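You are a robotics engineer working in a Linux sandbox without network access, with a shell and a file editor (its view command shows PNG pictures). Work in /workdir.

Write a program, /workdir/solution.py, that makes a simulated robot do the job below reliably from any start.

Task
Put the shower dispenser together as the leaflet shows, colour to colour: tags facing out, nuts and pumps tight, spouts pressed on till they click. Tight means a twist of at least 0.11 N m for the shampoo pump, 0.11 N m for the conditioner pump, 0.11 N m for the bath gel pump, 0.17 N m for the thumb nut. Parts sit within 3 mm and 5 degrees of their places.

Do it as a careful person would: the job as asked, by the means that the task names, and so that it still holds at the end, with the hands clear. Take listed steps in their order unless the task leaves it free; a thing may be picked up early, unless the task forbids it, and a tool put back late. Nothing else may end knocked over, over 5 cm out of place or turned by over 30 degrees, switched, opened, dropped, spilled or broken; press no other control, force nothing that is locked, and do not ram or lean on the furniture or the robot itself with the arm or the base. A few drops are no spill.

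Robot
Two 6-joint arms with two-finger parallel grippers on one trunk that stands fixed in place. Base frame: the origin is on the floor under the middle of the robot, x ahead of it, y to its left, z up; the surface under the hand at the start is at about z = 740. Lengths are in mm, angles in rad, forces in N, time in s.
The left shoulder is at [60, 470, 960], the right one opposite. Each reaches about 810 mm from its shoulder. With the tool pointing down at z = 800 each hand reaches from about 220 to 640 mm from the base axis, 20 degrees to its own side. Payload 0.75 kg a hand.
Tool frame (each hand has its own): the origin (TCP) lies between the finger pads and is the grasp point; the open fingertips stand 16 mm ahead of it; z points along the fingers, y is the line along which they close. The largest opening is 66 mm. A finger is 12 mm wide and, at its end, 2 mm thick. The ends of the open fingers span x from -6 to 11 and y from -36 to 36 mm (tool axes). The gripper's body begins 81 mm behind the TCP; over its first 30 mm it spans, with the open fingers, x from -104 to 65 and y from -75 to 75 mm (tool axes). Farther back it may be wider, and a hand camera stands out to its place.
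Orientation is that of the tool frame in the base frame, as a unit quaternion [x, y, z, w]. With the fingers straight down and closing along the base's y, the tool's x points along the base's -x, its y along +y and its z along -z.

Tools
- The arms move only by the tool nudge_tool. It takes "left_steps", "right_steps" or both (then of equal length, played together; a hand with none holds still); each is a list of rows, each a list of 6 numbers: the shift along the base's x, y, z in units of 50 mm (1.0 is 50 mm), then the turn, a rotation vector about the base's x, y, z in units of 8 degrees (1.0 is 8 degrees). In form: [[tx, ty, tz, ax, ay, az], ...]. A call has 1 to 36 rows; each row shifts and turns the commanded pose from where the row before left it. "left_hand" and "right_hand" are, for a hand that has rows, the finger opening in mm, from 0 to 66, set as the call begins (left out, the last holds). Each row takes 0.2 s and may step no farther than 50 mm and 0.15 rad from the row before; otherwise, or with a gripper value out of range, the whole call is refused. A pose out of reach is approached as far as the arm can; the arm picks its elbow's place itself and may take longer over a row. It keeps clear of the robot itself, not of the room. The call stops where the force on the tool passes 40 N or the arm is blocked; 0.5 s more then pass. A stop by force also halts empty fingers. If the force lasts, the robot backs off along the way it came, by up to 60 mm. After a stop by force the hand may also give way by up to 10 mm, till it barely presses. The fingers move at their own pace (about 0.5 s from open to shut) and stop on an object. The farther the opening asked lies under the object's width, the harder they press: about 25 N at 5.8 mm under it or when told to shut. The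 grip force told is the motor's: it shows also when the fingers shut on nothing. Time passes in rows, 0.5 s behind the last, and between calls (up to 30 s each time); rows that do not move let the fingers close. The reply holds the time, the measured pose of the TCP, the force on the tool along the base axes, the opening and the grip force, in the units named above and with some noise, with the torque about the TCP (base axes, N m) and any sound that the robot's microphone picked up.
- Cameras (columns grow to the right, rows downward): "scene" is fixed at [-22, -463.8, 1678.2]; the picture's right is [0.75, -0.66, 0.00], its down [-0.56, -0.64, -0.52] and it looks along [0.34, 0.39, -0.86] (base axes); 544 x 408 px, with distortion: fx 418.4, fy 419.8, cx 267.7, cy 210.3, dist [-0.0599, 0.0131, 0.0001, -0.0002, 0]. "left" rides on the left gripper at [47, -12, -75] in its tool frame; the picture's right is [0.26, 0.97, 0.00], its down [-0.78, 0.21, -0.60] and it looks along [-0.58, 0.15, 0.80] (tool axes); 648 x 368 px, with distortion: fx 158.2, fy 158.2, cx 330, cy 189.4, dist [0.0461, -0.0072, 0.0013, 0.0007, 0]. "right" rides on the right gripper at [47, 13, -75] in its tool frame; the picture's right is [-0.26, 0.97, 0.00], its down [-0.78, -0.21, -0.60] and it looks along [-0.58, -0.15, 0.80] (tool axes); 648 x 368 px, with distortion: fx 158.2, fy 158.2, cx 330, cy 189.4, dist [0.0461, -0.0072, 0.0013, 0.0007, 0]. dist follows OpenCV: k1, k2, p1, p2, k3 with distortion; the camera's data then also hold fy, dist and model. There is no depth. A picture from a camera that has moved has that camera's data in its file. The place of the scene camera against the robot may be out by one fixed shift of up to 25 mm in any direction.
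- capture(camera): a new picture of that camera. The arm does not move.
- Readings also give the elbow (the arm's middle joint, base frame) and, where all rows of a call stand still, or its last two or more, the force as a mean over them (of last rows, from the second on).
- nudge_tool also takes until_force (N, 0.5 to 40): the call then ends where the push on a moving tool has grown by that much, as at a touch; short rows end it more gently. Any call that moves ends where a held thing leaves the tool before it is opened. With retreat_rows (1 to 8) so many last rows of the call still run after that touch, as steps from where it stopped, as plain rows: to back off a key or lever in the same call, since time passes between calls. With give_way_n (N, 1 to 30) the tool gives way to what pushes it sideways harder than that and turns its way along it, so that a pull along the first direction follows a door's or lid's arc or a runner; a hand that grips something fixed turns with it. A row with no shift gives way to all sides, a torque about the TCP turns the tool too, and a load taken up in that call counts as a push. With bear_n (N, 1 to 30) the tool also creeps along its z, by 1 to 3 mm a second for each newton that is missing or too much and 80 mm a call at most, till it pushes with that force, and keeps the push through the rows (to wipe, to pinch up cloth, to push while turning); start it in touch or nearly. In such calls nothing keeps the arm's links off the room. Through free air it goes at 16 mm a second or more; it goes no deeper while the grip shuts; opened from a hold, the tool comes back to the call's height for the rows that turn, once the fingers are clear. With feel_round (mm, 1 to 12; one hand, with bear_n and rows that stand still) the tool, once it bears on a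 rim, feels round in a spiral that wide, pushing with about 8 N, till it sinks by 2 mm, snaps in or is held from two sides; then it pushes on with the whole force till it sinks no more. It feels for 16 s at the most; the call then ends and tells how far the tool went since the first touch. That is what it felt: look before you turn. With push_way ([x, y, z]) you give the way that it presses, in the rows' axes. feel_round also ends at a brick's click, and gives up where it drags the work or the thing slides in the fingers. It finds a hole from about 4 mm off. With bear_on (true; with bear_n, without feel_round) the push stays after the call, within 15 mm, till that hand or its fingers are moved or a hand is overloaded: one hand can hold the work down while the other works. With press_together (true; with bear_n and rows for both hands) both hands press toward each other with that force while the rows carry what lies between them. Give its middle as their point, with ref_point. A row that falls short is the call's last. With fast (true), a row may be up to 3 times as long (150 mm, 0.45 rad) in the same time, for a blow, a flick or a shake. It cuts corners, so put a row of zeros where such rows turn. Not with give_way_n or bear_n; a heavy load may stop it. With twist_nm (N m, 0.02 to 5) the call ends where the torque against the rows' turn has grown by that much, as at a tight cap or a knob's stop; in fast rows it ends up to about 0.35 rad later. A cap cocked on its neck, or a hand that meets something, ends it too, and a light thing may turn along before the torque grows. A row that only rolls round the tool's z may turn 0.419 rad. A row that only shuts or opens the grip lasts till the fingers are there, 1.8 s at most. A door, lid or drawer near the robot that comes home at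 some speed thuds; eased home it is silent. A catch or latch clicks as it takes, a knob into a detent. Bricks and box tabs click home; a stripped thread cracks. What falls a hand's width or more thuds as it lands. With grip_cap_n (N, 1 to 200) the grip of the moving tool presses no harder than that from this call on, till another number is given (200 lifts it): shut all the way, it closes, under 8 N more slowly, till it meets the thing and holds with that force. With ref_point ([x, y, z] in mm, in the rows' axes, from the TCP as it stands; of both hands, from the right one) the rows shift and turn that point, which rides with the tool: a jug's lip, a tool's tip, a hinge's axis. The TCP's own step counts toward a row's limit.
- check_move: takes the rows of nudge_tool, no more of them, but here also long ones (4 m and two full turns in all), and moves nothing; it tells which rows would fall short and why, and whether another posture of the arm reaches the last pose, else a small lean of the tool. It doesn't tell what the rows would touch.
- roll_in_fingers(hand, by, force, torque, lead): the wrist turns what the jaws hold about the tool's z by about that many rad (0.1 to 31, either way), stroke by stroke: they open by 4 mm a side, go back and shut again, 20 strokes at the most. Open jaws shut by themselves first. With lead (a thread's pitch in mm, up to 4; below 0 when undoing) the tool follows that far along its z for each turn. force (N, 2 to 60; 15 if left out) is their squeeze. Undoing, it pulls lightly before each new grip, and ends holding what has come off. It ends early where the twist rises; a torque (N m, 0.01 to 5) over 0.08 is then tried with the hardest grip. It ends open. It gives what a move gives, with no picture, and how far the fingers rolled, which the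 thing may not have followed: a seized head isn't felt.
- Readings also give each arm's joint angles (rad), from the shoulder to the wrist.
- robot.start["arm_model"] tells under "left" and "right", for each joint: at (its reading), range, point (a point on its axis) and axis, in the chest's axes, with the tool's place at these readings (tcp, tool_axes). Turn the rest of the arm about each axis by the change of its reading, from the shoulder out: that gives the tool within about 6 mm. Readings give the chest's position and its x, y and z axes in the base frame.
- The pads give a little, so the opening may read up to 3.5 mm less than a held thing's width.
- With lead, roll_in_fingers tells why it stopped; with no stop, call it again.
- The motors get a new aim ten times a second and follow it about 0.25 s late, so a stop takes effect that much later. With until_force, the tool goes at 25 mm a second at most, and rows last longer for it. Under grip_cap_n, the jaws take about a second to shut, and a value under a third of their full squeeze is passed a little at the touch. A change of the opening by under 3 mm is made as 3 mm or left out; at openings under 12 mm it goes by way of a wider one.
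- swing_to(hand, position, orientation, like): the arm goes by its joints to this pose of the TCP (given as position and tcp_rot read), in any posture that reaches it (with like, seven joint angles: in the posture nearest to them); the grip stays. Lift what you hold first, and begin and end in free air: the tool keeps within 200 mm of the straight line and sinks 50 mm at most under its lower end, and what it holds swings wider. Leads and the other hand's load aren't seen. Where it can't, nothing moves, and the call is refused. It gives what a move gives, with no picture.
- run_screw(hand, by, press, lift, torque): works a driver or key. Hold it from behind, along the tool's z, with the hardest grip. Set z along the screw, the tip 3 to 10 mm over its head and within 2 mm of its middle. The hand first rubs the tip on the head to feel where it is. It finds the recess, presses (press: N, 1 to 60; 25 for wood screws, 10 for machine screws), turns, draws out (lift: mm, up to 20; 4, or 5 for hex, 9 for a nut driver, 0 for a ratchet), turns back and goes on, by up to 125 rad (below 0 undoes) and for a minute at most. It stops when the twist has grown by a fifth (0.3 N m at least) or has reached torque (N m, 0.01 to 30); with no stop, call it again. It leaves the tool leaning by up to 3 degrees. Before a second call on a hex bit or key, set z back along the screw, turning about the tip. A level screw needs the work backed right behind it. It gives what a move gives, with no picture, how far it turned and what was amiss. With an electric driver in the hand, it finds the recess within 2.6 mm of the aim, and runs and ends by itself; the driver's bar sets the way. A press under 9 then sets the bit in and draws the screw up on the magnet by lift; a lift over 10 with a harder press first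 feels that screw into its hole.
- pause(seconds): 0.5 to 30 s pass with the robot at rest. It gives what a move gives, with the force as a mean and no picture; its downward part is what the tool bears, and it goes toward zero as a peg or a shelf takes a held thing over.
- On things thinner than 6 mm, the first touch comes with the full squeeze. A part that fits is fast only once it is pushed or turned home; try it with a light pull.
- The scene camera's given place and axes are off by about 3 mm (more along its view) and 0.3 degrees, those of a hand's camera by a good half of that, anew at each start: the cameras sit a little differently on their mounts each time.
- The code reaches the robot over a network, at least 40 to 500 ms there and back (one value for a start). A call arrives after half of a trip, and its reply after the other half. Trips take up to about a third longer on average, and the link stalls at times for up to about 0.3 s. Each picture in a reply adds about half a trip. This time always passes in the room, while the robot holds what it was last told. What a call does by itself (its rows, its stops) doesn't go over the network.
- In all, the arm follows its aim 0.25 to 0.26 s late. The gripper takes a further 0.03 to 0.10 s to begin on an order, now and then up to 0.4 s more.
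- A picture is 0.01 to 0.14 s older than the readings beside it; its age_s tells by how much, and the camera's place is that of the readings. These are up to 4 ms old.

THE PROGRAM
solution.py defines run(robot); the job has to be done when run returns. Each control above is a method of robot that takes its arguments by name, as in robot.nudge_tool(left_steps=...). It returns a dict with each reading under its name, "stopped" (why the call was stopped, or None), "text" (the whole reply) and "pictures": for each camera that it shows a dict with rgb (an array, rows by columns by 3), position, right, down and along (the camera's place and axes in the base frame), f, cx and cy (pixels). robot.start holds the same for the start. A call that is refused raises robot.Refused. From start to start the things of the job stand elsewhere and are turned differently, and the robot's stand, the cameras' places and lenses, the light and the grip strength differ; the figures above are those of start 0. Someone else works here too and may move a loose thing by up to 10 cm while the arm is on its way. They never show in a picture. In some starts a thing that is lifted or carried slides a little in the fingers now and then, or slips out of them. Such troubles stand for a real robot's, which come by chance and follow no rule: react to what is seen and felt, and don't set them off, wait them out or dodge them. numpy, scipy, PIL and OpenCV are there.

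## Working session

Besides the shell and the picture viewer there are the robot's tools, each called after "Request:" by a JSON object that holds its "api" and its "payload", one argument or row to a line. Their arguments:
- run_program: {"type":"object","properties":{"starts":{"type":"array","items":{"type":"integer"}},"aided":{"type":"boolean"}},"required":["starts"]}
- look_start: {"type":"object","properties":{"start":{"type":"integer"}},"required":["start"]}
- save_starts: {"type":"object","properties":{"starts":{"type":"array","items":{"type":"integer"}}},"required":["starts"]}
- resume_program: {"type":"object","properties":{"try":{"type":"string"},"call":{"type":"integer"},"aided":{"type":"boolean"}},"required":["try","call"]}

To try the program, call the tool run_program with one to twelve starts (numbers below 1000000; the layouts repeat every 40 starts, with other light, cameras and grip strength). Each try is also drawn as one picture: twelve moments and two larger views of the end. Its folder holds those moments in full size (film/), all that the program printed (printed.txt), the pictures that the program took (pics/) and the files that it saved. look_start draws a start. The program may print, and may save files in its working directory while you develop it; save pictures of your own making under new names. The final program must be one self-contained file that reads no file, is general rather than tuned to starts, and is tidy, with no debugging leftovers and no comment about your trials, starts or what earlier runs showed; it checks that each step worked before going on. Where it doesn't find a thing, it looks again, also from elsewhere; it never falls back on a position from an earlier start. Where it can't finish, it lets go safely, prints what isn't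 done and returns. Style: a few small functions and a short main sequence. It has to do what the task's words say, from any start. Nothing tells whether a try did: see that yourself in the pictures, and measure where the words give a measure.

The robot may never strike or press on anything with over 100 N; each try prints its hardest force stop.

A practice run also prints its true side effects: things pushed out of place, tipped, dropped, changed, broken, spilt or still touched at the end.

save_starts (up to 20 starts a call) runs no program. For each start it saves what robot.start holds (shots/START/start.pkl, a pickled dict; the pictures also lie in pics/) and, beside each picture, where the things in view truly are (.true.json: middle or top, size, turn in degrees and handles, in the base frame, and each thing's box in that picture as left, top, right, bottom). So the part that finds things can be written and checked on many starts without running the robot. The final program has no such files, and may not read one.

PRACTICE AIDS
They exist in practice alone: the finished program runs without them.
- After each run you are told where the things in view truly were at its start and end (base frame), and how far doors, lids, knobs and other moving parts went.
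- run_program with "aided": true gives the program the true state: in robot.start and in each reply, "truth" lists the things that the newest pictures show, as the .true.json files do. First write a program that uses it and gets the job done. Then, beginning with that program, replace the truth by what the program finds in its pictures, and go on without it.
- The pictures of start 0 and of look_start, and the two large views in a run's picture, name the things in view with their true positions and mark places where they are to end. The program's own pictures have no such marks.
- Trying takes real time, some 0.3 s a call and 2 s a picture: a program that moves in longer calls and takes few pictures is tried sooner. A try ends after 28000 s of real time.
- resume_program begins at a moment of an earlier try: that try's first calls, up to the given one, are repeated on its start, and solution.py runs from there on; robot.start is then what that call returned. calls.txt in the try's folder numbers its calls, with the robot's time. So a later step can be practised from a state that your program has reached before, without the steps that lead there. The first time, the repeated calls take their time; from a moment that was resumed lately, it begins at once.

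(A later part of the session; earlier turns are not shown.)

```bash
cd /workdir; cat src/d_arm.py
```

```text
from c_vision import *  # DEV

# ---------------------------------------------------------------- calibration and arm control


JITTER = np.array([1.2, 1.8, 2.5, 2.5, 3, 3.5]) / 1000
STIFFNESS = np.array([43, 265, 227, 78, 37, 10.4]) * 1000


class Trouble(Exception):
    """A step that did not work."""


class Stopped(Trouble):
    """A move that the robot ended early."""


class Moved(Trouble):
    """The holder has been moved."""


class OutOfReach(Trouble):
    """A step for which there is no room."""


class Calibration:
    """Kalman filter over what the joint readings hide, with the holder as its landmark.

    For each arm: six joint offsets, six droops under weight, the camera's shift and turn on its
    mount and the shoulder's on the trunk. Then the holder's x, y and yaw.
    """

    PART = {"left": slice(0, 24), "right": slice(24, 48)}

    def __init__(self):
        arm = np.r_[np.array([1.2, 1.2, 1.2, 2.5, 1.5, 2.5]) * DEG, np.array([0, 0.05, 0.1, 0.3, 0.3, 0]) * DEG,
                    1.7, 1.7, 2.4, [0.2 * DEG] * 3, 3, 3, 2, [0.3 * DEG] * 3]
        self.x = np.zeros(51)
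        self.cov = np.diag(np.r_[arm, arm, 0, 0, 0] ** 2)

    def state(self, side, x=None):
        return (self.x if x is None else x)[self.PART[side]].reshape(4, 6)

    def holder(self, x=None):
        return on_table(*(self.x if x is None else x)[48:])

    def loosen_holder(self, by, pose=None):
        """Allow for the holder standing that many mm off."""
        self.cov[48:, 48:] += np.diag([by, by, by / 150]) ** 2
        if pose is not None:
            self.x[48:] = *pose[:2, 3], yaw_of(pose)

    def bend(self, side, q, x=None):
        offsets, droops = self.state(side, x)[:2]
        return offsets + droops * weight_torque(q)

    def trunk(self, side, x=None):
        return shift(*SHOULDER[side]) @ pose_of(self.state(side, x)[3]) @ shift(*-SHOULDER[side])

    def tool(self, side, q, x=None):
        return self.trunk(side, x) @ forward(side, q + self.bend(side, q, x))

    def mount(self, arm, x=None):
        return arm.mount @ pose_of(self.state(arm.side, x)[2])

    def camera(self, picture, x=None):
        return self.tool(picture.arm.side, picture.q, x) @ self.mount(picture.arm, x)

    def loosen_joints(self, side):
        """Allow for what the model misses from one posture to the next."""
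        offsets = np.arange(6) + self.PART[side].start
        self.cov[offsets, offsets] += (0.05 * DEG) ** 2

    def learn(self, expected, fit):
        """Take in a fit in the camera's frame; expected(x) is the pose that a state foretells for it."""
        def miss(x):
            return six_of(inv(fit.pose) @ expected(x))
        noise = inv(fit.information + np.eye(6) * 1e-6) * 3 + np.diag(np.r_[[0.3] * 3, [0.1 * DEG] * 3] ** 2)
        x = self.x
        for _ in range(2):
            now = miss(x)
            slopes = np.array([(miss(x + e * 1e-5) - now) / 1e-5 for e in np.eye(len(x))]).T
            gain = self.cov @ slopes.T @ inv(slopes @ self.cov @ slopes.T + noise)
            x = self.x - gain @ (now + slopes @ (self.x - x))
        note('learn', fit.share, fit.count, 'before', miss(self.x) / UNITS, 'holder', x[48:] / [1, 1, DEG])  # DEV
        self.x, self.cov = x, self.cov - gain @ slopes @ self.cov


class Arm:
    """Moves one arm through joint angles, allowing for the slack that friction leaves in each joint."""

    def __init__(self, robot, side, calibration):
        self.robot, self.side, self.calibration = robot, side, calibration
        self.sounds, self.held, self.in_hand, self.parked = "", None, None, False
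        self.take(robot.start)
        self.slack, self.slack_cov = np.ones((6, 2)), np.array([np.diag([0, 0.2]) ** 2] * 6)
        self.start_anew()
        self.mount = inv(forward(side, self.q)) @ Picture(robot.start["pictures"][side]).given
        self.pictures = 0

    def start_anew(self):
        """The robot has made the measured pose its commanded one."""
        self.aim, self.heading, self.slack[:, 0] = self.q + self.sag(self.q), np.zeros(6), 0
        self.slack_cov[:, 0, 0] += 0.003 ** 2
        self.bare_slack = self.slack.copy()

    def take(self, reply):
        side = self.side
        q = np.delete(reply[side + "_joint angles"], 2) * ([1] * 6 if side == "right" else [-1, 1, 1, -1, 1, -1])
        read = shift(*reply[side + "_position"])
        read[:3, :3] = Rotation.from_quat(reply[side + "_tcp_rot"]).as_matrix()
        fine = inverse(side, moved(read, gap(read, forward(side, q)) * [0, 0, 0, 0.5, 0.5, 0.5]))
        self.q = q if fine is None or abs(fine - q).max() > 0.05 else fine
        self.opening, self.grip = reply[side + "_gripper_width"], reply[side + "_grasp_force"]
        self.reply, self.sounds = reply, self.sounds + str(reply.get("heard") or "")

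    def tool(self, q=None):
        return self.calibration.tool(self.side, self.q if q is None else q)

    def joints(self, tool, margin=0.03):
        """The joint readings at which the tool truly has this pose; None where it cannot."""
        q = inverse(self.side, inv(self.calibration.trunk(self.side)) @ tool)
        if q is not None:
            q = q - self.calibration.bend(self.side, q - self.calibration.state(self.side)[0])
            if np.all((q > JOINT_LOW + margin) & (q < JOINT_HIGH - margin)):
                return q
        return None

    def path(self, tools):
        """Joint readings for some poses; the arm waits out those that it cannot reach."""
        path = [self.q]
        for tool in tools:
            q = self.joints(tool, -0.03)
            path.append(path[-1] if q is None else q)
        return path[1:]

    def play(self, q):
        return ([2.2, 10.5, 7.5, 2, 3.5, 3] + [0, 1.25, 0, 3, 3, 0] * abs(weight_torque(q))) / 1000

    def sag(self, q):
        return [0, -3.3, -1.2, -5, -5, 0] * weight_torque(q) / 1000

    def aim_for(self, q):
        return q + self.sag(q) + self.slack[:, 0] + self.slack[:, 1] * self.heading * self.play(q)

    def send(self, aims, opening=None, **options):
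        rows = []
        for a, b in zip([self.aim, *aims], aims):
            step = gap(forward(self.side, a), forward(self.side, b))
            only_rolls = abs(b - a)[:5].max() < 1e-6
            n = int(max(norm(step[:3]) / 49, norm(step[3:]) / (0.41 if only_rolls else 0.147))) + 1
            rows += [(step / n / [50, 50, 50, 8 * DEG, 8 * DEG, 8 * DEG]).tolist()] * n
        if opening is not None:
            options[self.side + "_hand"] = float(opening)
        for i in range(0, len(rows), 36):
            self.take(self.robot.nudge_tool(**{self.side + "_steps": rows[i:i + 36]}, **options))
            if self.reply["stopped"]:
                note('STOPPED', self.reply["stopped"])  # DEV
                self.start_anew()
                raise Stopped(f"the {self.side} arm was stopped: {self.reply['stopped']}")
        self.aim = np.array(aims[-1])

    def follow(self, path, push=None, **options):
        """Go through joint readings, one a row: in touch with a push (N), or in free air, which tells more about the slack."""
        start, aims = self.q, []
        for a, b, force in zip([start, *path], path, np.broadcast_to(0 if push is None else push, (len(path), 3))):
            self.heading = np.where(abs(b - a) > 2e-4, np.sign(b - a), self.heading)
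            aims.append(self.aim_for(b) + force @ jacobian(self.side, b)[:3] / STIFFNESS)
        self.send(aims + aims[-1:], **options)
        if push is None:
            travel = min(abs(self.q - start).max(), 0.5)
            for j, (lag, play) in enumerate(zip(self.aim - self.q - self.sag(self.q), self.play(self.q))):
                cov = self.slack_cov[j] + np.diag([play * 0.15, 0.03]) ** 2 * (travel + 0.05)
                h = np.array([1, self.heading[j] * play])
                gain = cov @ h / (h @ cov @ h + JITTER[j] ** 2)
                self.slack[j] += gain * (lag - h @ self.slack[j])
                self.slack_cov[j] = cov - np.outer(gain, h @ cov)

    def sweep(self, a, b, step=42.0, straight=False):
        """Joint readings from a to b, evenly spaced in the joints or along the tool's straight way."""
        if straight:
            path = [self.joints(tool, -0.03) for tool in line(self.tool(a), self.tool(b), step)]
            return None if any(q is None for q in path) or abs(np.diff([a, *path], axis=0)).max() > 0.3 else path
        tools = [forward(self.side, a + (b - a) * t) for t in np.linspace(0, 1, 7)]
        fastest = max(max(norm(g[:3]), norm(g[3:]) * 330) for g in map(gap, tools, tools[1:])) * 6
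        return list(np.linspace(a, b, int(fastest / step) + 2)[1:])

    def go(self, goal, step=25.0, push=None):
        """Go straight to a pose; with a push (N), bear down with that much at the end."""
        path = self.path(line(self.tool(), goal, step))
        self.follow(path, None if push is None else np.linspace(0, -push * UP, len(path) + 1)[1:])

    def settle(self, goal, within=0.8, tries=4):
        """Correct till the tool is that near to a pose."""
        for k in range(tries):
            miss = gap(self.tool(), goal)
            if norm(miss * [1, 1, 0.4, 30, 30, 30]) < within:
                break
            self.go(goal)
        note('settle', k, gap(self.tool(), goal) / [1, 1, 1, DEG, DEG, DEG])  # DEV

    def swing(self, axis, grip, first, last, step, **options):
        """Carry a grip round the z of `axis` from one angle to another."""
        path, aims = self.path([axis @ turn(2, a) @ grip for a in np.linspace(first, last, int(abs(last - first) / step) + 2)]), []
        for a, b in zip(path, path[1:]):
            self.heading = np.clip((b - a) / step / 0.02, -1, 1)
            aims.append(self.aim_for(b))
        self.send(aims, **options)

    def angle_round(self, axis, grip, first, last):
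        """At which angle of a swing the tool stands."""
        angles = np.linspace(first, last, 25)
        paths = [(self.joints(axis @ turn(2, a) @ grip, -0.1), a) for a in angles]
        near = min((norm(q - self.q), a) for q, a in paths if q is not None)[1]
        return near + yaw_of(inv(axis @ turn(2, near)) @ self.tool() @ inv(grip))

    def outward(self):
        """The level directions away from the shoulder and round it."""
        out = unit((self.tool()[:3, 3] - SHOULDER[self.side]) * [1, 1, 0])
        return out, np.cross(UP, out)

    def rake(self, tool, size, rock):
        """Bear down and zigzag across a pose, away from the shoulder: that way the joints leave the hand free to drop."""
        (out, aside), phases = self.outward(), np.r_[0, 0, np.linspace(0, 7 * np.pi, 29)]
        path = self.path([moved(tool, [*size * ((a / 10 - 1) * out + np.sin(a) * aside), 0, 0, rock * np.sin(a * 4 / 7)]) for a in phases])
        self.follow(path, 0.3 * (out + np.outer(np.cos(phases), aside)) - 3 * UP)

    def hold(self, thing, in_hand=None):
        """Note what the fingers hold now; its weight changes the slack."""
        self.held, self.in_hand, self.held_width = thing, in_hand, self.opening
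        if thing is None:
            self.slack = self.bare_slack
        else:
            self.bare_slack = self.slack.copy()
            self.slack_cov[1:5, 0, 0] += 0.004 ** 2 * isinstance(thing, (Refill, Plate))

    def relax(self, opening=None):
        """Stop pushing any way."""
        self.heading = np.zeros(6)
        self.send([self.aim_for(self.q)] * 2, opening)

    def jaws(self, opening):
        """Open or shut the fingers, and wait till they are there."""
        self.relax(opening)
        for _ in range(3):
            if self.grip < 12 if opening == 0 else abs(self.opening - opening) > 3:
                self.send([self.aim])

    def look(self):
        picture = Picture(self.robot.capture(camera=self.side)["pictures"][self.side])
        self.pictures += 1
        mount = inv(forward(self.side, self.q)) @ picture.given
        self.mount = moved(self.mount, gap(self.mount, mount) / self.pictures)
        self.q = inverse(self.side, picture.given @ inv(self.mount))
        picture.arm, picture.q = self, self.q
        picture.screens = [(fingers(round(self.opening)), inv(self.calibration.mount(self)))]
        return picture
```

```bash
cd /workdir; cat src/e_plan.py
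```

```text
from d_arm import *  # DEV

# ---------------------------------------------------------------- keeping clear

GRIPPER_BLOCKS = ((-19, 19, -75.5, 75.5, -99, -78), (-36, 19, -21, 21, -135, -88), (-112, -60, -25, 25, -136, -94),
                  (-60, -36, -12, 12, -135, -114), (19, 66, -28, 28, -94, -69), (-32, 32, -32, 32, -200, -135))
ROBOT_BASE = (-300, 168, -650, 650, 0, 833, 0)
BASE_MARGIN, MARGIN = 11.0, np.array([0.1, 0.035, 0.1, 0.1, 0.08, 0.1])
PARKED_HAND = {"left": (120, 390, 390, 600, 1070, 1400, 0), "right": (120, 390, -600, -390, 1070, 1400, 0)}


def skin(corners, step=9.0):
    """Points all over the hull of some corners."""
    points = []
    for a, b, c in corners[ConvexHull(corners).simplices]:
        n = int(max(norm(a - b), norm(b - c), norm(c - a)) / step) + 1
        points += [a + (b - a) * i / n + (c - a) * j / n for i in range(n + 1) for j in range(n + 1 - i)]
    points = np.r_[corners, points]
    return points[np.unique((points / step * 1.3).round(), axis=0, return_index=True)[1]]


@lru_cache(None)
def gripper_skin(opening):
    wedge = np.r_[box(-4, 9, 0, 2.5, 16, 16), box(26, 26, 6, 29, -43, -56), box(-29, -29, 6, 29, -50, -58), box(-19, 19, 7, 28, -76, -76)]
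    pair = [skin((wedge + [0, opening / 2, 0]) * [1, s, 1], 6.0) for s in (-1, 1)]
    return np.vstack(pair + [skin(box(*block), 12.0) for block in GRIPPER_BLOCKS])


def in_reach(arm, tool):
    return norm(tool[:3, 3] - tool[:3, 2] * HAND - SHOULDER[arm.side]) < UPPER + FOREARM


def leaning(tool):
    return 1.2 * np.arccos(min(1, -tool[2, 2]))


class Room:
    """What a hand has to keep off: the robot itself, and some things, given as (thing, pose)."""

    def __init__(self, poses):
        self.poses = poses
        placed = [(np.eye(4), s) for s in (*PARKED_HAND.values(), ROBOT_BASE)]
        placed += [(pose, s) for thing, pose in poses for s in thing.solids]
        solids = np.array([s for _, s in placed], float)
        self.half, self.grown = (solids[:, 1:6:2] - solids[:, 0:6:2]) / 2, solids[:, 6]
        self.into = np.array([inv(pose @ shift(*c)) for (pose, _), c in zip(placed, solids[:, 0:6:2] + self.half)])
        self.strains = {}

    def distances(self, points, which):
        into = self.into[which]
        out = np.maximum(abs(into[:, :3, :3] @ points.T + into[:, :3, 3:]) - self.half[which][:, :, None], 0) ** 2
        return np.sqrt(np.maximum(np.sqrt(out[:, 0] + out[:, 1]) - self.grown[which][:, None], 0) ** 2 + out[:, 2])

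    def distance(self, points, side="left", cap=40.0):
        """How far each point is from the nearest solid, as far as one arm is concerned."""
        near = self.distances(points[::max(1, len(points) // 50)], slice(None)).min(1) < cap + 30
        near[list(PARKED_HAND).index(side)] = False
        return self.distances(points, near).min(0, initial=cap)

    def clearance(self, arm, q, opening, load=None):
        """How far the hand, the forearm and a load (points in the tool's frame) stay from everything.

        The fingertips count as farther off than they are, since they are meant to come close.
        """
        f = arm.calibration.trunk(arm.side) @ frames(arm.side, q + arm.calibration.bend(arm.side, q))
        hand = gripper_skin(2 * round(opening / 2))
        points = apply(f[6], hand)
        if points[:, 0].min() < ROBOT_BASE[1] + 50:
            over = np.maximum(apply(forward(arm.side, q), hand)[:, ::2] - ROBOT_BASE[1::4], 0)
            if norm(over, axis=1).min() < BASE_MARGIN:
                return 0.0
        free = np.minimum(self.distance(points, arm.side, 30), points[:, 2] - TABLE)
        least = (free * np.interp(hand[:, 2], [-20, 5], [1, 5])).min()
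        least = min(least, self.distance(np.linspace(f[2, :3, 3], f[3, :3, 3], 10), arm.side, 68).min() - 38)
        if load is not None:
            points = apply(f[6], load)
            least = min(least, self.distance(points, arm.side).min(), points[:, 2].min() - TABLE)
        return least

    def strain(self, arm, tool, opening, way):
        """What speaks against coming to a tool pose from `way` off; infinite where it cannot be done."""
        if not in_reach(arm, tool):
            return np.inf
        key = (arm.side, opening, (np.r_[tool.ravel(), way].round(2) + 0.0).tobytes())
        if key not in self.strains:
            self.strains[key], path, free = np.inf, [], np.inf
            for offset in (0 * way, way / 2, way, -3 * UP):
                path.append(arm.joints(shift(*offset) @ tool, MARGIN))
                if path[-1] is None or abs(path[-1] - path[0]).max() > 1.0:
                    return np.inf
            for q in path[:3]:
                free = min(free, self.clearance(arm, q, opening))
                if free < 2.5:
                    return np.inf
            _, _, elbow, _, wrist, _ = np.min(path, 0)
            self.strains[key] = (12 / free + 6 * max(0, 0.65 - elbow) + 6 * max(0, 0.6 - wrist) + 40 * max(0, path[0][1] - 1.1)
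                                 + 0.15 * abs(path[0][[3, 5]]).sum() + leaning(tool))
        return self.strains[key]


def load_points(thing, pose):
    return apply(pose, thing.model.points[::max(1, len(thing.model.points) // 250)])


def home(arm):
    out = np.sign(SHOULDER[arm.side][1])
    return inverse(arm.side, shift(270, 500 * out, 1090) @ tool_down(0.15 * out))


def ways_up(arm, q):
    """Stops that lead from some joint readings up into free air, ever higher."""
    yield [q]
    tool = forward(arm.side, q)
    for height in (45, 100, 170, 250):
        wrist = tool[:3, 3] - tool[:3, 2] * HAND - SHOULDER[arm.side] + height * UP
        inward = min(0, np.sqrt(max(598 ** 2 - wrist[2] ** 2, 150 ** 2)) - norm(wrist[:2])) * unit(wrist[:2])
        stop = inverse(arm.side, shift(*inward, height) @ tool)
        if stop is not None and abs(stop - q).max() < 1.8:
            yield [q, np.clip(stop, JOINT_LOW + 0.03, JOINT_HIGH - 0.03)]


def wander(arm, trees, clear, tries):
    """Grow two trees of ways by random steps till they can be joined; gives the stops from one root to the other."""
    rng = np.random.default_rng(0)
    for k in range(tries):
        own, other = trees[k % 3 // 2], trees[1 - k % 3 // 2]
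        way = own[rng.integers(len(own), size=2).max()]
        step = rng.normal(size=6) * np.repeat(rng.random(2) * [80, 0.5], 3)
        q = arm.joints(moved(arm.tool(way[-1]), step))
        if q is not None and abs(q - way[-1]).max() < 1.5 and clear([way[-1], q]):
            own += [way + up for up in islice(ways_up(arm, q), 0, None, 3) if clear(up)]
            meet = min(other, key=lambda way: norm(way[-1] - own[-1][-1]) * rng.uniform(1, 1.5))
            if clear([own[-1][-1], meet[-1]]):
                rest, stops = (own[-1] + meet[::-1])[::1 if own is trees[0] else -1], []
                while len(rest) > 1:
                    stops.append(rest[0])
                    rest = rest[max((j for j in range(2, len(rest)) if clear([rest[0], rest[j]])), default=1):]
                return stops + rest
    return None


def route(room, arm, start, goal, opening, thing=None, in_hand=None, tries=0):
    """Joint readings, one a row, that lead clear of everything from start to goal; None if none are found."""
    load = None if thing is None else load_points(thing, in_hand)
    ends = [(forward(arm.side, q)[:3, 3], room.clearance(arm, q, opening, load)) for q in (start, goal)]
    upright = isinstance(thing, Refill) and max(tilt_of(forward(arm.side, q) @ in_hand) for q in (start, goal)) + 0.25

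    @lru_cache(None)
    def leg(a, b, straight=False):
        if a > b:
            return leg(b, a) and leg(b, a)[::-1]
        rows, since = [np.array(a)], 0.0
        for q in arm.sweep(np.array(a), np.array(b), 10.5, straight) or [None]:
            if q is None or upright and tilt_of(forward(arm.side, q) @ in_hand) > upright:
                return None if straight else leg(a, b, True)
            at, free = forward(arm.side, q)[:3, 3], room.clearance(arm, q, opening, load)
            if free < min(12 if tries else 18, *(0.7 * own + 0.06 * norm(at - end) - 1 for end, own in ends)):
                return None
            since += 10.5
            if since >= min(42, 1.6 * free):
                rows, since = rows + [q], 0.0
        return rows + [np.array(b)] * (since > 0)

    def clear(stops):
        return all(leg(tuple(a), tuple(b)) for a, b in zip(stops, stops[1:]))

    trees = [list(filter(clear, ways_up(arm, q))) for q in (start, goal)]
    ways = sorted(product(enumerate(trees[0]), enumerate(trees[1])), key=lambda pair: pair[0][0] + pair[1][0])
    ways = (out + middle + into[::-1] for middle, ((_, out), (_, into)) in product(([], [home(arm)]), ways))
    stops = next(filter(clear, ways), None) or wander(arm, trees, clear, tries)
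    return stops and [q for a, b in zip(stops, stops[1:]) for q in leg(tuple(a), tuple(b))[1:]]


# ---------------------------------------------------------------- choosing hand and grip

Hold = namedtuple("Hold", "cost arm grip width pose way then", defaults=[None] * 3)
SET_DOWN = 6.5
WIDE, NARROW = 16, 10


def way_up(thing, pose, grip, ledges=()):
    """The rise from a grip that takes the fingers clear of the thing, and the thing clear of its ledges."""
    return UP * max(thing.top(pose) - pose[2] @ grip[:, 3] + 45, max(ledges, default=0) + 20)


def ranked(room, holds, spare):
    """Those of some holds that an open hand can come to, each with its strain added, the cheapest first."""
    queue = [(hold.cost + leaning(hold.pose @ hold.grip) + 0.4, False, k) for k, hold in enumerate(holds)]
    heapify(queue)
    while queue:
        cost, final, k = heappop(queue)
        hold = holds[k]
        if final:
            yield hold._replace(cost=cost)
        else:
            strain = room.strain(hold.arm, hold.pose @ hold.grip, min(66, hold.width + spare), hold.way)
            if strain < np.inf:
                heappush(queue, (hold.cost + strain, True, k))


def all_holds(arms, thing):
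    return [Hold(cost, arm, grip, width) for (cost, grip, width), arm in product(thing.grips, arms)]


def takes(room, holds, thing, pose):
    """Those of the holds by which a thing can be taken from a pose, from above or along the fingers.

    A grip is made a little shallower where the fingertips would meet what the thing lies on.
    """
    pose = shift(z=max(0, TABLE - thing.bottom(pose))) @ pose
    options = []
    for hold, askew in product(holds, (0, *thing.askew)):
        tool = pose @ hold.grip @ PADS @ turn(0, askew * DEG) @ inv(PADS)
        if tool[2, 2] < -0.5 and in_reach(hold.arm, tool):
            half = min(66, hold.width + WIDE) / 2 + 2.5
            tips = apply(tool, box(-4, 9, -half, half, 16, 16)[::2]) + np.arange(7)[:, None, None] * UP
            free = np.minimum(room.distance(tips.reshape(-1, 3), cap=2).reshape(7, 4), tips[:, :, 2] - TABLE).min(1)
            for rise in np.flatnonzero(free > 0.9)[:1]:
                grip = inv(pose) @ shift(z=rise) @ pose @ hold.grip
                first = Hold(hold.cost + rise ** 2 / 16 + abs(askew) / 4, hold.arm, grip, hold.width, shift(z=rise) @ tool @ inv(grip), way_up(thing, pose, grip))
                options += [first] + [first._replace(cost=first.cost + 2, way=10 * UP - 55 * tool[:3, 2])] * int(tool[2, 2] > -0.95)
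    return ranked(room, options, WIDE)


def puts(room, holds, thing, goal, ledges=()):
    """Those of the holds by which a thing can be put down at a goal, or in a pose that looks the same."""
    goals, ways = [goal @ spin for spin in thing.alike], [way_up(thing, goal, hold.grip, ledges) for hold in holds]
    return ranked(room, [Hold(*hold[:4], pose, way, hold) for hold, way in zip(holds, ways) for pose in goals
                         if pose[2] @ hold.grip[:, 2] < 0.1], NARROW)


def free_spots(room, thing, rest, near):
    """Poses just above the bare table with room around them, those near to a point first."""
    rest = shift(*-apply(rest, thing.model.centre)[:2]) @ rest
    yaws = np.arange(0, 2 * np.pi / (len(thing.alike) if rest[2, 2] > 0.9 else 1), np.pi / 4)
    spots = []
    for x, y, yaw in product(range(225, 600, 35), range(-525, 526, 35), yaws):
        pose = on_table(x, y, yaw, SET_DOWN) @ rest
        points = load_points(thing, pose)[::10]
        free = room.distance(np.r_[points, points + 70 * UP], cap=60).min()
        if free > 18:
            spots.append((np.hypot(x - near[0], 2 * (y - near[1])) / 2 - 3 * free, pose))
    return [pose for _, pose in sorted(spots, key=itemgetter(0))]


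def usual_holds(arms, thing):
    return [hold for hold in all_holds(arms, thing) if hold.cost <= 2]


def set_downs(room, holds, thing, onward, near):
    """Ways to set a thing down on the table so that one of the onward holds can take it again, if possible upright."""
    found = []
    for rest in (rest for rest in thing.rests if holds and onward and thing.bottom(rest) < 2):
        for k, spot in enumerate(free_spots(room, thing, rest, near)[:400] if not found else ()):
            for put in islice(puts(room, holds[:12], thing, spot), 1):
                found += [put._replace(cost=put.cost + take.cost + 3) for take in islice(takes(room, onward, thing, shift(z=-SET_DOWN) @ spot), 1)]
            if k > 40 and len(found) > 15:
                break
    return sorted(found, key=itemgetter(0))[:6]


def transfers(room, arms, holds, thing, goal):
    """Ways to bring a held thing to a goal, or else to a spot where it can be gripped anew, the best first."""
    found = list(islice(puts(room, [hold for hold in holds if hold.width > thing.firm - 6], thing, goal, thing.ledges), 6))
    if not found or found[0].cost > 11:
        onward = [put for hold in usual_holds(arms, thing) for put in islice(puts(room, [hold], thing, goal, thing.ledges), 1)]
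        found += set_downs(room, holds, thing, onward, (250, 0))
    return sorted(found, key=itemgetter(0))


def best_stroke(room, arms, thing, place):
    """How to turn a part on its thread with the least ado: (worth, arm, grip, first angle, last angle)."""
    height, width = thing.hold
    angles, best = np.arange(-24, 25) * 15 * DEG, (0,)
    for lean, arm in product(range(0, 61, 6), arms):
        grip = shift(z=height + 3 * ramp(lean, 0, 30)) @ tool_down(0, lean * DEG) @ shift(z=-PADS[2, 3])
        low, last = None, None
        for angle in angles if best[0] < (6 if lean < 12 else 3.2) / (1 + lean / 40) else ():
            tool = place @ turn(2, angle) @ grip
            q = arm.joints(tool) if room.strain(arm, tool, width + NARROW, 30 * UP) < 8 else None
            low = angle if q is None or last is None or abs(q - last).max() > 0.6 else max(low, angle - 5.5)
            last = q
            best = max(best, ((angle - low) / (1 + lean / 40), arm, grip, angle, low), key=itemgetter(0))
    return best


# ---------------------------------------------------------------- making room


AWKWARD = 11.0
FOOTPRINT = np.array(list(product(np.linspace(-145, 145, 25), np.linspace(-55, 55, 10), [5.0])))


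def covered(poses, part):
    """Whether one of some things lies on a part."""
    return Room(poses).distance(load_points(part, shift(z=12) @ part.pose)).min() == 0


def take_cost(arms, poses, part):
    """How awkward it is to take a part from among some other things."""
    if covered([(thing, pose) for thing, pose in poses if isinstance(thing, Pump)], part):
        return 50.0
    return next(takes(Room(poses), all_holds(arms, part), part, part.pose), [99.0])[0]


def dragged(pose, point, pull):
    """The poses that the holder goes through when it is dragged by one of its points."""
    poses, count = [pose], int(norm(pull) / 14) + 1
    for _ in range(count):
        x, y, _ = poses[-1][:3, :3] @ point
        spin = (x * pull[1] - y * pull[0]) / count / (x * x + y * y + 140 ** 2)
        poses.append(moved(poses[-1], [pull[0] / count + spin * y, pull[1] / count - spin * x, 0, 0, 0, spin]))
    return poses


def remoteness(pose, parts):
    """How badly the places of some parts lie for the hands, with the holder at a pose."""
    total = max(0, 270 - apply(pose, FOOTPRINT)[:, 0].min()) / 10
    for part in parts:
        far = [norm((pose @ part.place)[:2, 3] - shoulder[:2]) for shoulder in SHOULDER.values()]
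        far = far[int(part.pose[1, 3] < 0)] if isinstance(part, Plate) else min(far)
        total += max(0, far - 575) / (8 if isinstance(part, (Plate, Nut)) else 25)
    return total


def in_the_way(parts, way):
    """Those of some loose parts that the holder meets on a way, or comes too close to at its end."""
    passed, reached = (cKDTree(np.vstack([apply(pose, FOOTPRINT)[:, :2] for pose in poses])) for poses in (way, way[-1:]))
    spots = {part: load_points(part, part.pose)[::4, :2] for part in parts}
    return [part for part in parts if passed.query(spots[part])[0].min() < 7 or len(way) > 1 and reached.query(spots[part])[0].min() < 18]


def pulls(room, arms, holder, parts):
    """Ways to drag the holder, the best for fitting some parts first: (cost, hold, poses on the way)."""
    fixed = Room([(thing, pose) for thing, pose in room.poses if isinstance(thing, (Fixture, Plate))])
    free = min(14, fixed.distance(apply(holder.pose, FOOTPRINT)).min() - 1)
    holds = {(hold.arm, round(hold.grip[0, 3] / 100)): hold for hold in list(takes(room, all_holds(arms, holder), holder, holder.pose))[::-1]}
    queue = []
    for length, angle, hold in product((30, 60, 90, 130, 180), range(0, 360, 20), holds.values()):
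        way = dragged(holder.pose, hold.grip[:3, 3], apply(turn(2, angle * DEG), (length, 0, 0)))
        heappush(queue, (remoteness(way[-1], parts) + 3 + length / 150 + hold.cost / 5, False, len(queue), hold, way))
    while queue:
        cost, final, k, hold, way = heappop(queue)
        if final:
            yield cost, hold, way
        elif all(fixed.distance(apply(pose, FOOTPRINT)).min() > free for pose in way) and can_drag(room, holder, hold, way):
            heappush(queue, (cost + 3 * len(in_the_way(parts, way)), True, k, hold, way))


def can_drag(room, thing, hold, way):
    """Whether a hand can go along with a thing, once the loose parts are out of the way."""
    fixed = [(other, pose) for other, pose in room.poses if other is not thing]
    return all(Room([*fixed, (thing, pose)]).strain(hold.arm, pose @ hold.grip, hold.width + NARROW, hold.way) < 9 for pose in way[:0:-3])


def slides(room, arms, stand, goals):
    """For those of some poses to which a hand can slide the pump stand: (hold, poses on the way)."""
    holds = list(islice(takes(room, all_holds(arms, stand), stand, stand.pose), 30))
    for way in ([stand.pose, *line(stand.pose, goal, 12)] for goal in goals):
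        yield from islice(((hold, way) for hold in holds if can_drag(room, stand, hold, way)), 1)


def stand_shifts(room, arms, stand, part):
    """Ways to slide the pump stand aside, so that a part is easier to take: (cost, hold, poses on the way)."""
    others = [(thing, pose) for thing, pose in room.poses if thing not in (stand, part)]
    around, found = Room([*others, (part, part.pose)]), []
    goals = [moved(stand.first_pose, [*apply(turn(2, angle * DEG), (length, 0, 0)), 0, 0, yaw * DEG])
             for (length, yaw), angle in product(((35, 0), (35, 18), (35, -18), (75, 0), (120, 0)), range(0, 360, 30))]
    for hold, way in slides(room, arms, stand, goals):
        touches = [(around.distance(load_points(stand, pose)) < 4).sum() for pose in way]
        cost = max(touches) - touches[0] + norm(gap(stand.first_pose, way[-1]) * [1, 1, 0, 0, 0, 100]) / 20
        found.append((take_cost(arms, [*others, (stand, way[-1])], part) + cost, hold, way))
    return sorted(found, key=itemgetter(0))
```

```bash
cd /workdir; cat src/f_bench.py
```

```text
from e_plan import *  # DEV

# ---------------------------------------------------------------- what is where

PRODUCT = {"green": "shampoo", "pink": "conditioner", "yellow": "bath gel"}
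MIDDLE_OF_TABLE = (180, 750, -400, 400)
HOLDER_VIEWS = ((50, 15, 0, 0), (30, 10, 55, 0), (90, 30, 45, 45), (70, 30, 0, 0), (30, 10, -55, 0), (90, 30, -45, -45))
TABLE_VIEWS = ((270, 130), (420, 130), (560, 150), (570, 450), (420, 450), (260, 450))


class Bench:
    """The two arms and all that is known of the things on the table."""

    def __init__(self, robot):
        def three(kind, y, z):
            return [kind(f"{PRODUCT[colour]} {kind.__name__.lower()}", shift(x, y, z), colour) for colour, x in BAY.items()]
        self.robot, self.calibration, self.waiting = robot, Calibration(), []
        self.arms = [Arm(robot, side, self.calibration) for side in SHOULDER]
        self.holder, self.plate = Holder("holder", np.eye(4)), Plate("lock plate", shift(0, ROW, 121.5))
        self.stand, self.plate_rest = PumpStand("pump stand"), PlateRest("plate rest")
        tags, refills, pumps, spouts = three(Tag, CLIP, 8), three(Refill, ROW, 8), three(Pump, ROW, 132), three(Spout, ROW, 158)
        nuts = [Nut("thumb nut", shift(x, ROW, 127.5)) for x in (-POST, POST)]
        self.steps = [tags, refills, [self.plate], nuts, pumps, spouts]
        self.things = [self.holder, Leaflet("leaflet"), Roll("roll"), self.stand, self.plate, self.plate_rest,
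                       TagStand("tag stand"), *refills, *pumps, *spouts, *tags, *nuts]

    def known(self, *but):
        """The things whose poses are known; those that sit on the holder go with it."""
        for thing in self.things:
            if thing.seat is not None:
                thing.pose = self.calibration.holder() @ thing.seat
        return [thing for thing in self.things if thing.pose is not None and thing not in but]

    def built(self):
        return self.holder, *(thing for thing in self.things if thing.done)

    def room(self, *but):
        return Room([(thing, thing.pose) for thing in self.known(*but)])

    def loose_parts(self):
        return [thing for thing in self.known() if thing.place is not None and thing.seat is None]

    def view(self, picture, *but):
        """A picture as a view of the base frame, with all that may hide a thing in it."""
        frame = inv(self.calibration.camera(picture))
        return picture, frame, picture.screens + [(thing.model, frame @ thing.pose) for thing in self.known(*but)]


def move(bench, arm, q, opening=None):
    """Take an arm, with what it holds, to some joint readings."""
    paths = (route(bench.room(), arm, arm.q, q, opening or arm.opening, arm.held, arm.in_hand, tries) for tries in (0, 2000) if q is not None)
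    path = next(filter(None, paths), None)
    if path is None:
        raise Trouble(f"the {arm.side} arm finds no clear way")
    arm.parked = False
    arm.follow(path, opening=opening if arm.held is None else None)


def park(bench, arm):
    if not arm.parked:
        move(bench, arm, home(arm))
        arm.parked = True


def travel(bench, arm, q, opening=None):
    """Move an arm once the other has made way."""
    for other in bench.arms:
        if other is not arm:
            park(bench, other)
    move(bench, arm, q, opening)


def bearing(arm, point):
    return np.arctan2(*(point[:2] - SHOULDER[arm.side][:2])[::-1])


def look_from(bench, places, opening=14):
    """A picture from the first of some (arm, tool pose) that can be got to: a list of one, or of none."""
    room = bench.room()
    for arm, tool in places:
        if room.strain(arm, tool, opening, -10 * UP) < 4.5 and route(room, arm, arm.q, arm.joints(tool), opening, arm.held, arm.in_hand):
            travel(bench, arm, arm.joints(tool), opening)
            return [arm.look()]
    return []


def stances(arm, spot, yaw, lean=0, aside=0.0):
    """Poses of a hand at a spot, leaning out more and more."""
    return [(arm, shift(*spot) @ tool_down(yaw, lean * DEG, bearing(arm, spot) + aside)) for lean in range(lean, 66, 8)]


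def look_at(bench, point, normal):
    """A close picture of a point, from the side that a normal tells."""
    def cost(place):
        arm, tool = place
        sight = point - apply(tool, arm.mount[:3, 3])
        return norm(sight) / 40 + leaning(tool) + arm.parked + norm(point - SHOULDER[arm.side]) / 100 - 12 * min(-unit(sight) @ normal, 0.65) - sight[0] / 200
    places = [(arm, shift(*point) @ tool_down(yaw * DEG, lean * DEG, bearing(arm, point)) @ shift(0.66 * far, 0, -far))
              for arm, far, yaw, lean in product(bench.arms, (65, 110, 170), range(0, 360, 20), (0, 15, 30, 45, 60))]
    return look_from(bench, sorted(places, key=cost), 66)


@lru_cache(1)
def joined(things):
    """One model of the holder and the parts on it."""
    return Model([(material, apply(thing.place, corners)) for thing in things for material, corners in thing.model.pieces], 2.5)


def fit_holder(bench, view, guesses, reaches=(10, 8, 6, 4, 3, 2)):
    """The holder's pose in the camera's frame, from the best of some guesses in the base frame."""
    picture, frame, screens = view
    fits = [Fit([(picture, np.eye(4), screens)], joined(bench.built()), frame @ guess, [10] * 3 + [0.06] * 3, reaches) for guess in guesses]
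    return max(fits, key=Fit.worth)


def sight_holder(bench, picture, camera):
    """Find the holder anywhere in one picture. It looks much the same one bay to either side, so that is tried too."""
    found, view = Finder([picture], [camera], MIDDLE_OF_TABLE).scan(bench.holder, np.eye(4), 2), (picture, inv(camera), None)
    fit = fit_holder(bench, view, [pose @ spin @ shift(y=y) for (_, pose), spin, y in product(found, spins(2), (-12, 0, 12))])
    fit = fit_holder(bench, view, [camera @ fit.pose @ shift(x) for x in BAY.values()])
    note('sight holder', fit.share, fit.count, six_of(camera @ fit.pose) / UNITS)  # DEV
    if fit.share < 0.6 or fit.count < 80:
        return False
    bench.calibration.loosen_holder(30, camera @ fit.pose)
    bench.holder.seat = np.eye(4)
    return True


def watch_holder(bench, picture, off=0.0):
    """Refine the calibration by a picture of the holder, which may show up to twice `off` mm from where it should.

    Tells whether the holder was there; None if too little of it is in view.
    """
    calibration = bench.calibration
    guesses = [calibration.holder() @ shift(x, y) for x, y in {(0, 0), (off, 0), (-off, 0), (0, off), (0, -off)}]
    fit = fit_holder(bench, bench.view(picture, *bench.built()), guesses, (10, 8) * (off > 0) + (6, 4, 3, 2))
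    if fit.worth() < (0.48 if off else 0.4):
        note('holder unseen', fit.share, fit.count, fit.shown)  # DEV
        return False if fit.shown > 100 and fit.share < 0.33 else None
    calibration.loosen_joints(picture.arm.side)
    calibration.learn(lambda x: inv(calibration.camera(picture, x)) @ calibration.holder(x), fit)
    return True


def find_holder_again(bench):
    """Look where the holder has got to."""
    for normal in (UP, *-np.eye(3)[:2], np.eye(3)[1]):
        for picture in look_at(bench, apply(bench.calibration.holder(), (0, -40, 130)), normal):
            bench.calibration.loosen_holder(20)
            if watch_holder(bench, picture, 13) or sight_holder(bench, picture, bench.calibration.camera(picture)) and watch_holder(bench, picture):
                return
    raise Trouble("the holder is not to be seen")


def check_holder(bench, picture, crept=0.5):
    bench.calibration.loosen_holder(crept)
    if watch_holder(bench, picture) is False:
        raise Moved("the holder is not where it was")


def watch_fingers(bench, picture):
    """Refine the camera's place on the hand by how it shows the fingers."""
    def expected(x=None):
        return inv(bench.calibration.mount(picture.arm, x))
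    model = picture.screens[0][0]
    bench.calibration.learn(expected, Fit([(picture, np.eye(4), [])], model, expected(), [1.5] * 3 + [0.003] * 3, (10, 6, 4, 3, 2)))
    picture.screens = [(model, expected())]


def calibrate(bench, arm, first):
    """Look at the holder from several sides, to learn where the hand truly is."""
    good = 0
    for back, lean, yaw, aside in HOLDER_VIEWS * 2:
        centre = bench.calibration.holder()[:3, 3]
        way = bearing(arm, centre)
        spot = centre + apply(turn(2, way + aside * DEG), (-back, 0, 200))
        for picture in look_from(bench, stances(arm, spot, way + yaw * DEG, lean, aside * DEG), 66 if good % 3 else 30):
            watch_fingers(bench, picture)
            if good or not first or sight_holder(bench, picture, bench.calibration.camera(picture)):
                good += bool(watch_holder(bench, picture, 13 * (good < 3)))
            first = True
        if good == len(HOLDER_VIEWS):
            return
    if good < 3:
        raise Trouble(f"the {arm.side} camera does not show the holder")


def table_views(bench, arm):
    out = np.sign(SHOULDER[arm.side][1])
    for x, y in TABLE_VIEWS:
        yield from look_from(bench, stances(arm, np.array([x, y * out, 980]), -15 * DEG * out))


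def find_holder(bench):
    picture = Picture(bench.robot.capture(camera="scene")["pictures"]["scene"])
    if not sight_holder(bench, picture, picture.given):
        if not any(sight_holder(bench, view, view.given) for arm in bench.arms for view in table_views(bench, arm)):
            raise Trouble("the holder is not to be seen")


def find_things(bench, pictures, things, area=WHOLE_TABLE):
    """Look for some things in pictures: first the plain cases, lying the usual way, then the others."""
    finder = Finder(pictures, [bench.calibration.camera(picture) for picture in pictures], area)
    for thing in bench.known():
        finder.rule_out(thing)
    for (least, ways), thing in product([(0.62, 1), (0.44, None)] + [(0.25, None)] * (len(pictures) > 2), things):
        if thing.pose is None:
            thing.pose = finder.find(thing, thing.rests[:ways], bench.known(), least)
            if thing.pose is not None:
                note('found', thing.name, finder.last, six_of(thing.pose) / UNITS)  # DEV
                finder.rule_out(thing)


def take_stock(bench):
    """Look over the whole table for everything that is not on the holder."""
    pictures = [picture for arm in bench.arms[::-1] for picture in table_views(bench, arm)]
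    loose = [thing for thing in bench.things if thing.seat is None and thing is not bench.plate_rest]
    for thing in loose:
        thing.pose = thing.pose if isinstance(thing, Fixture) else None
    find_things(bench, pictures, loose)


def get_bearings(bench):
    for arm in bench.arms:
        park(bench, arm)
    find_holder(bench)
    for arm in bench.arms:
        calibrate(bench, arm, arm is bench.arms[0])
    take_stock(bench)
    if bench.plate.pose is not None:
        bench.plate_rest.pose = bench.plate.pose @ inv(Plate.rests[0])
```

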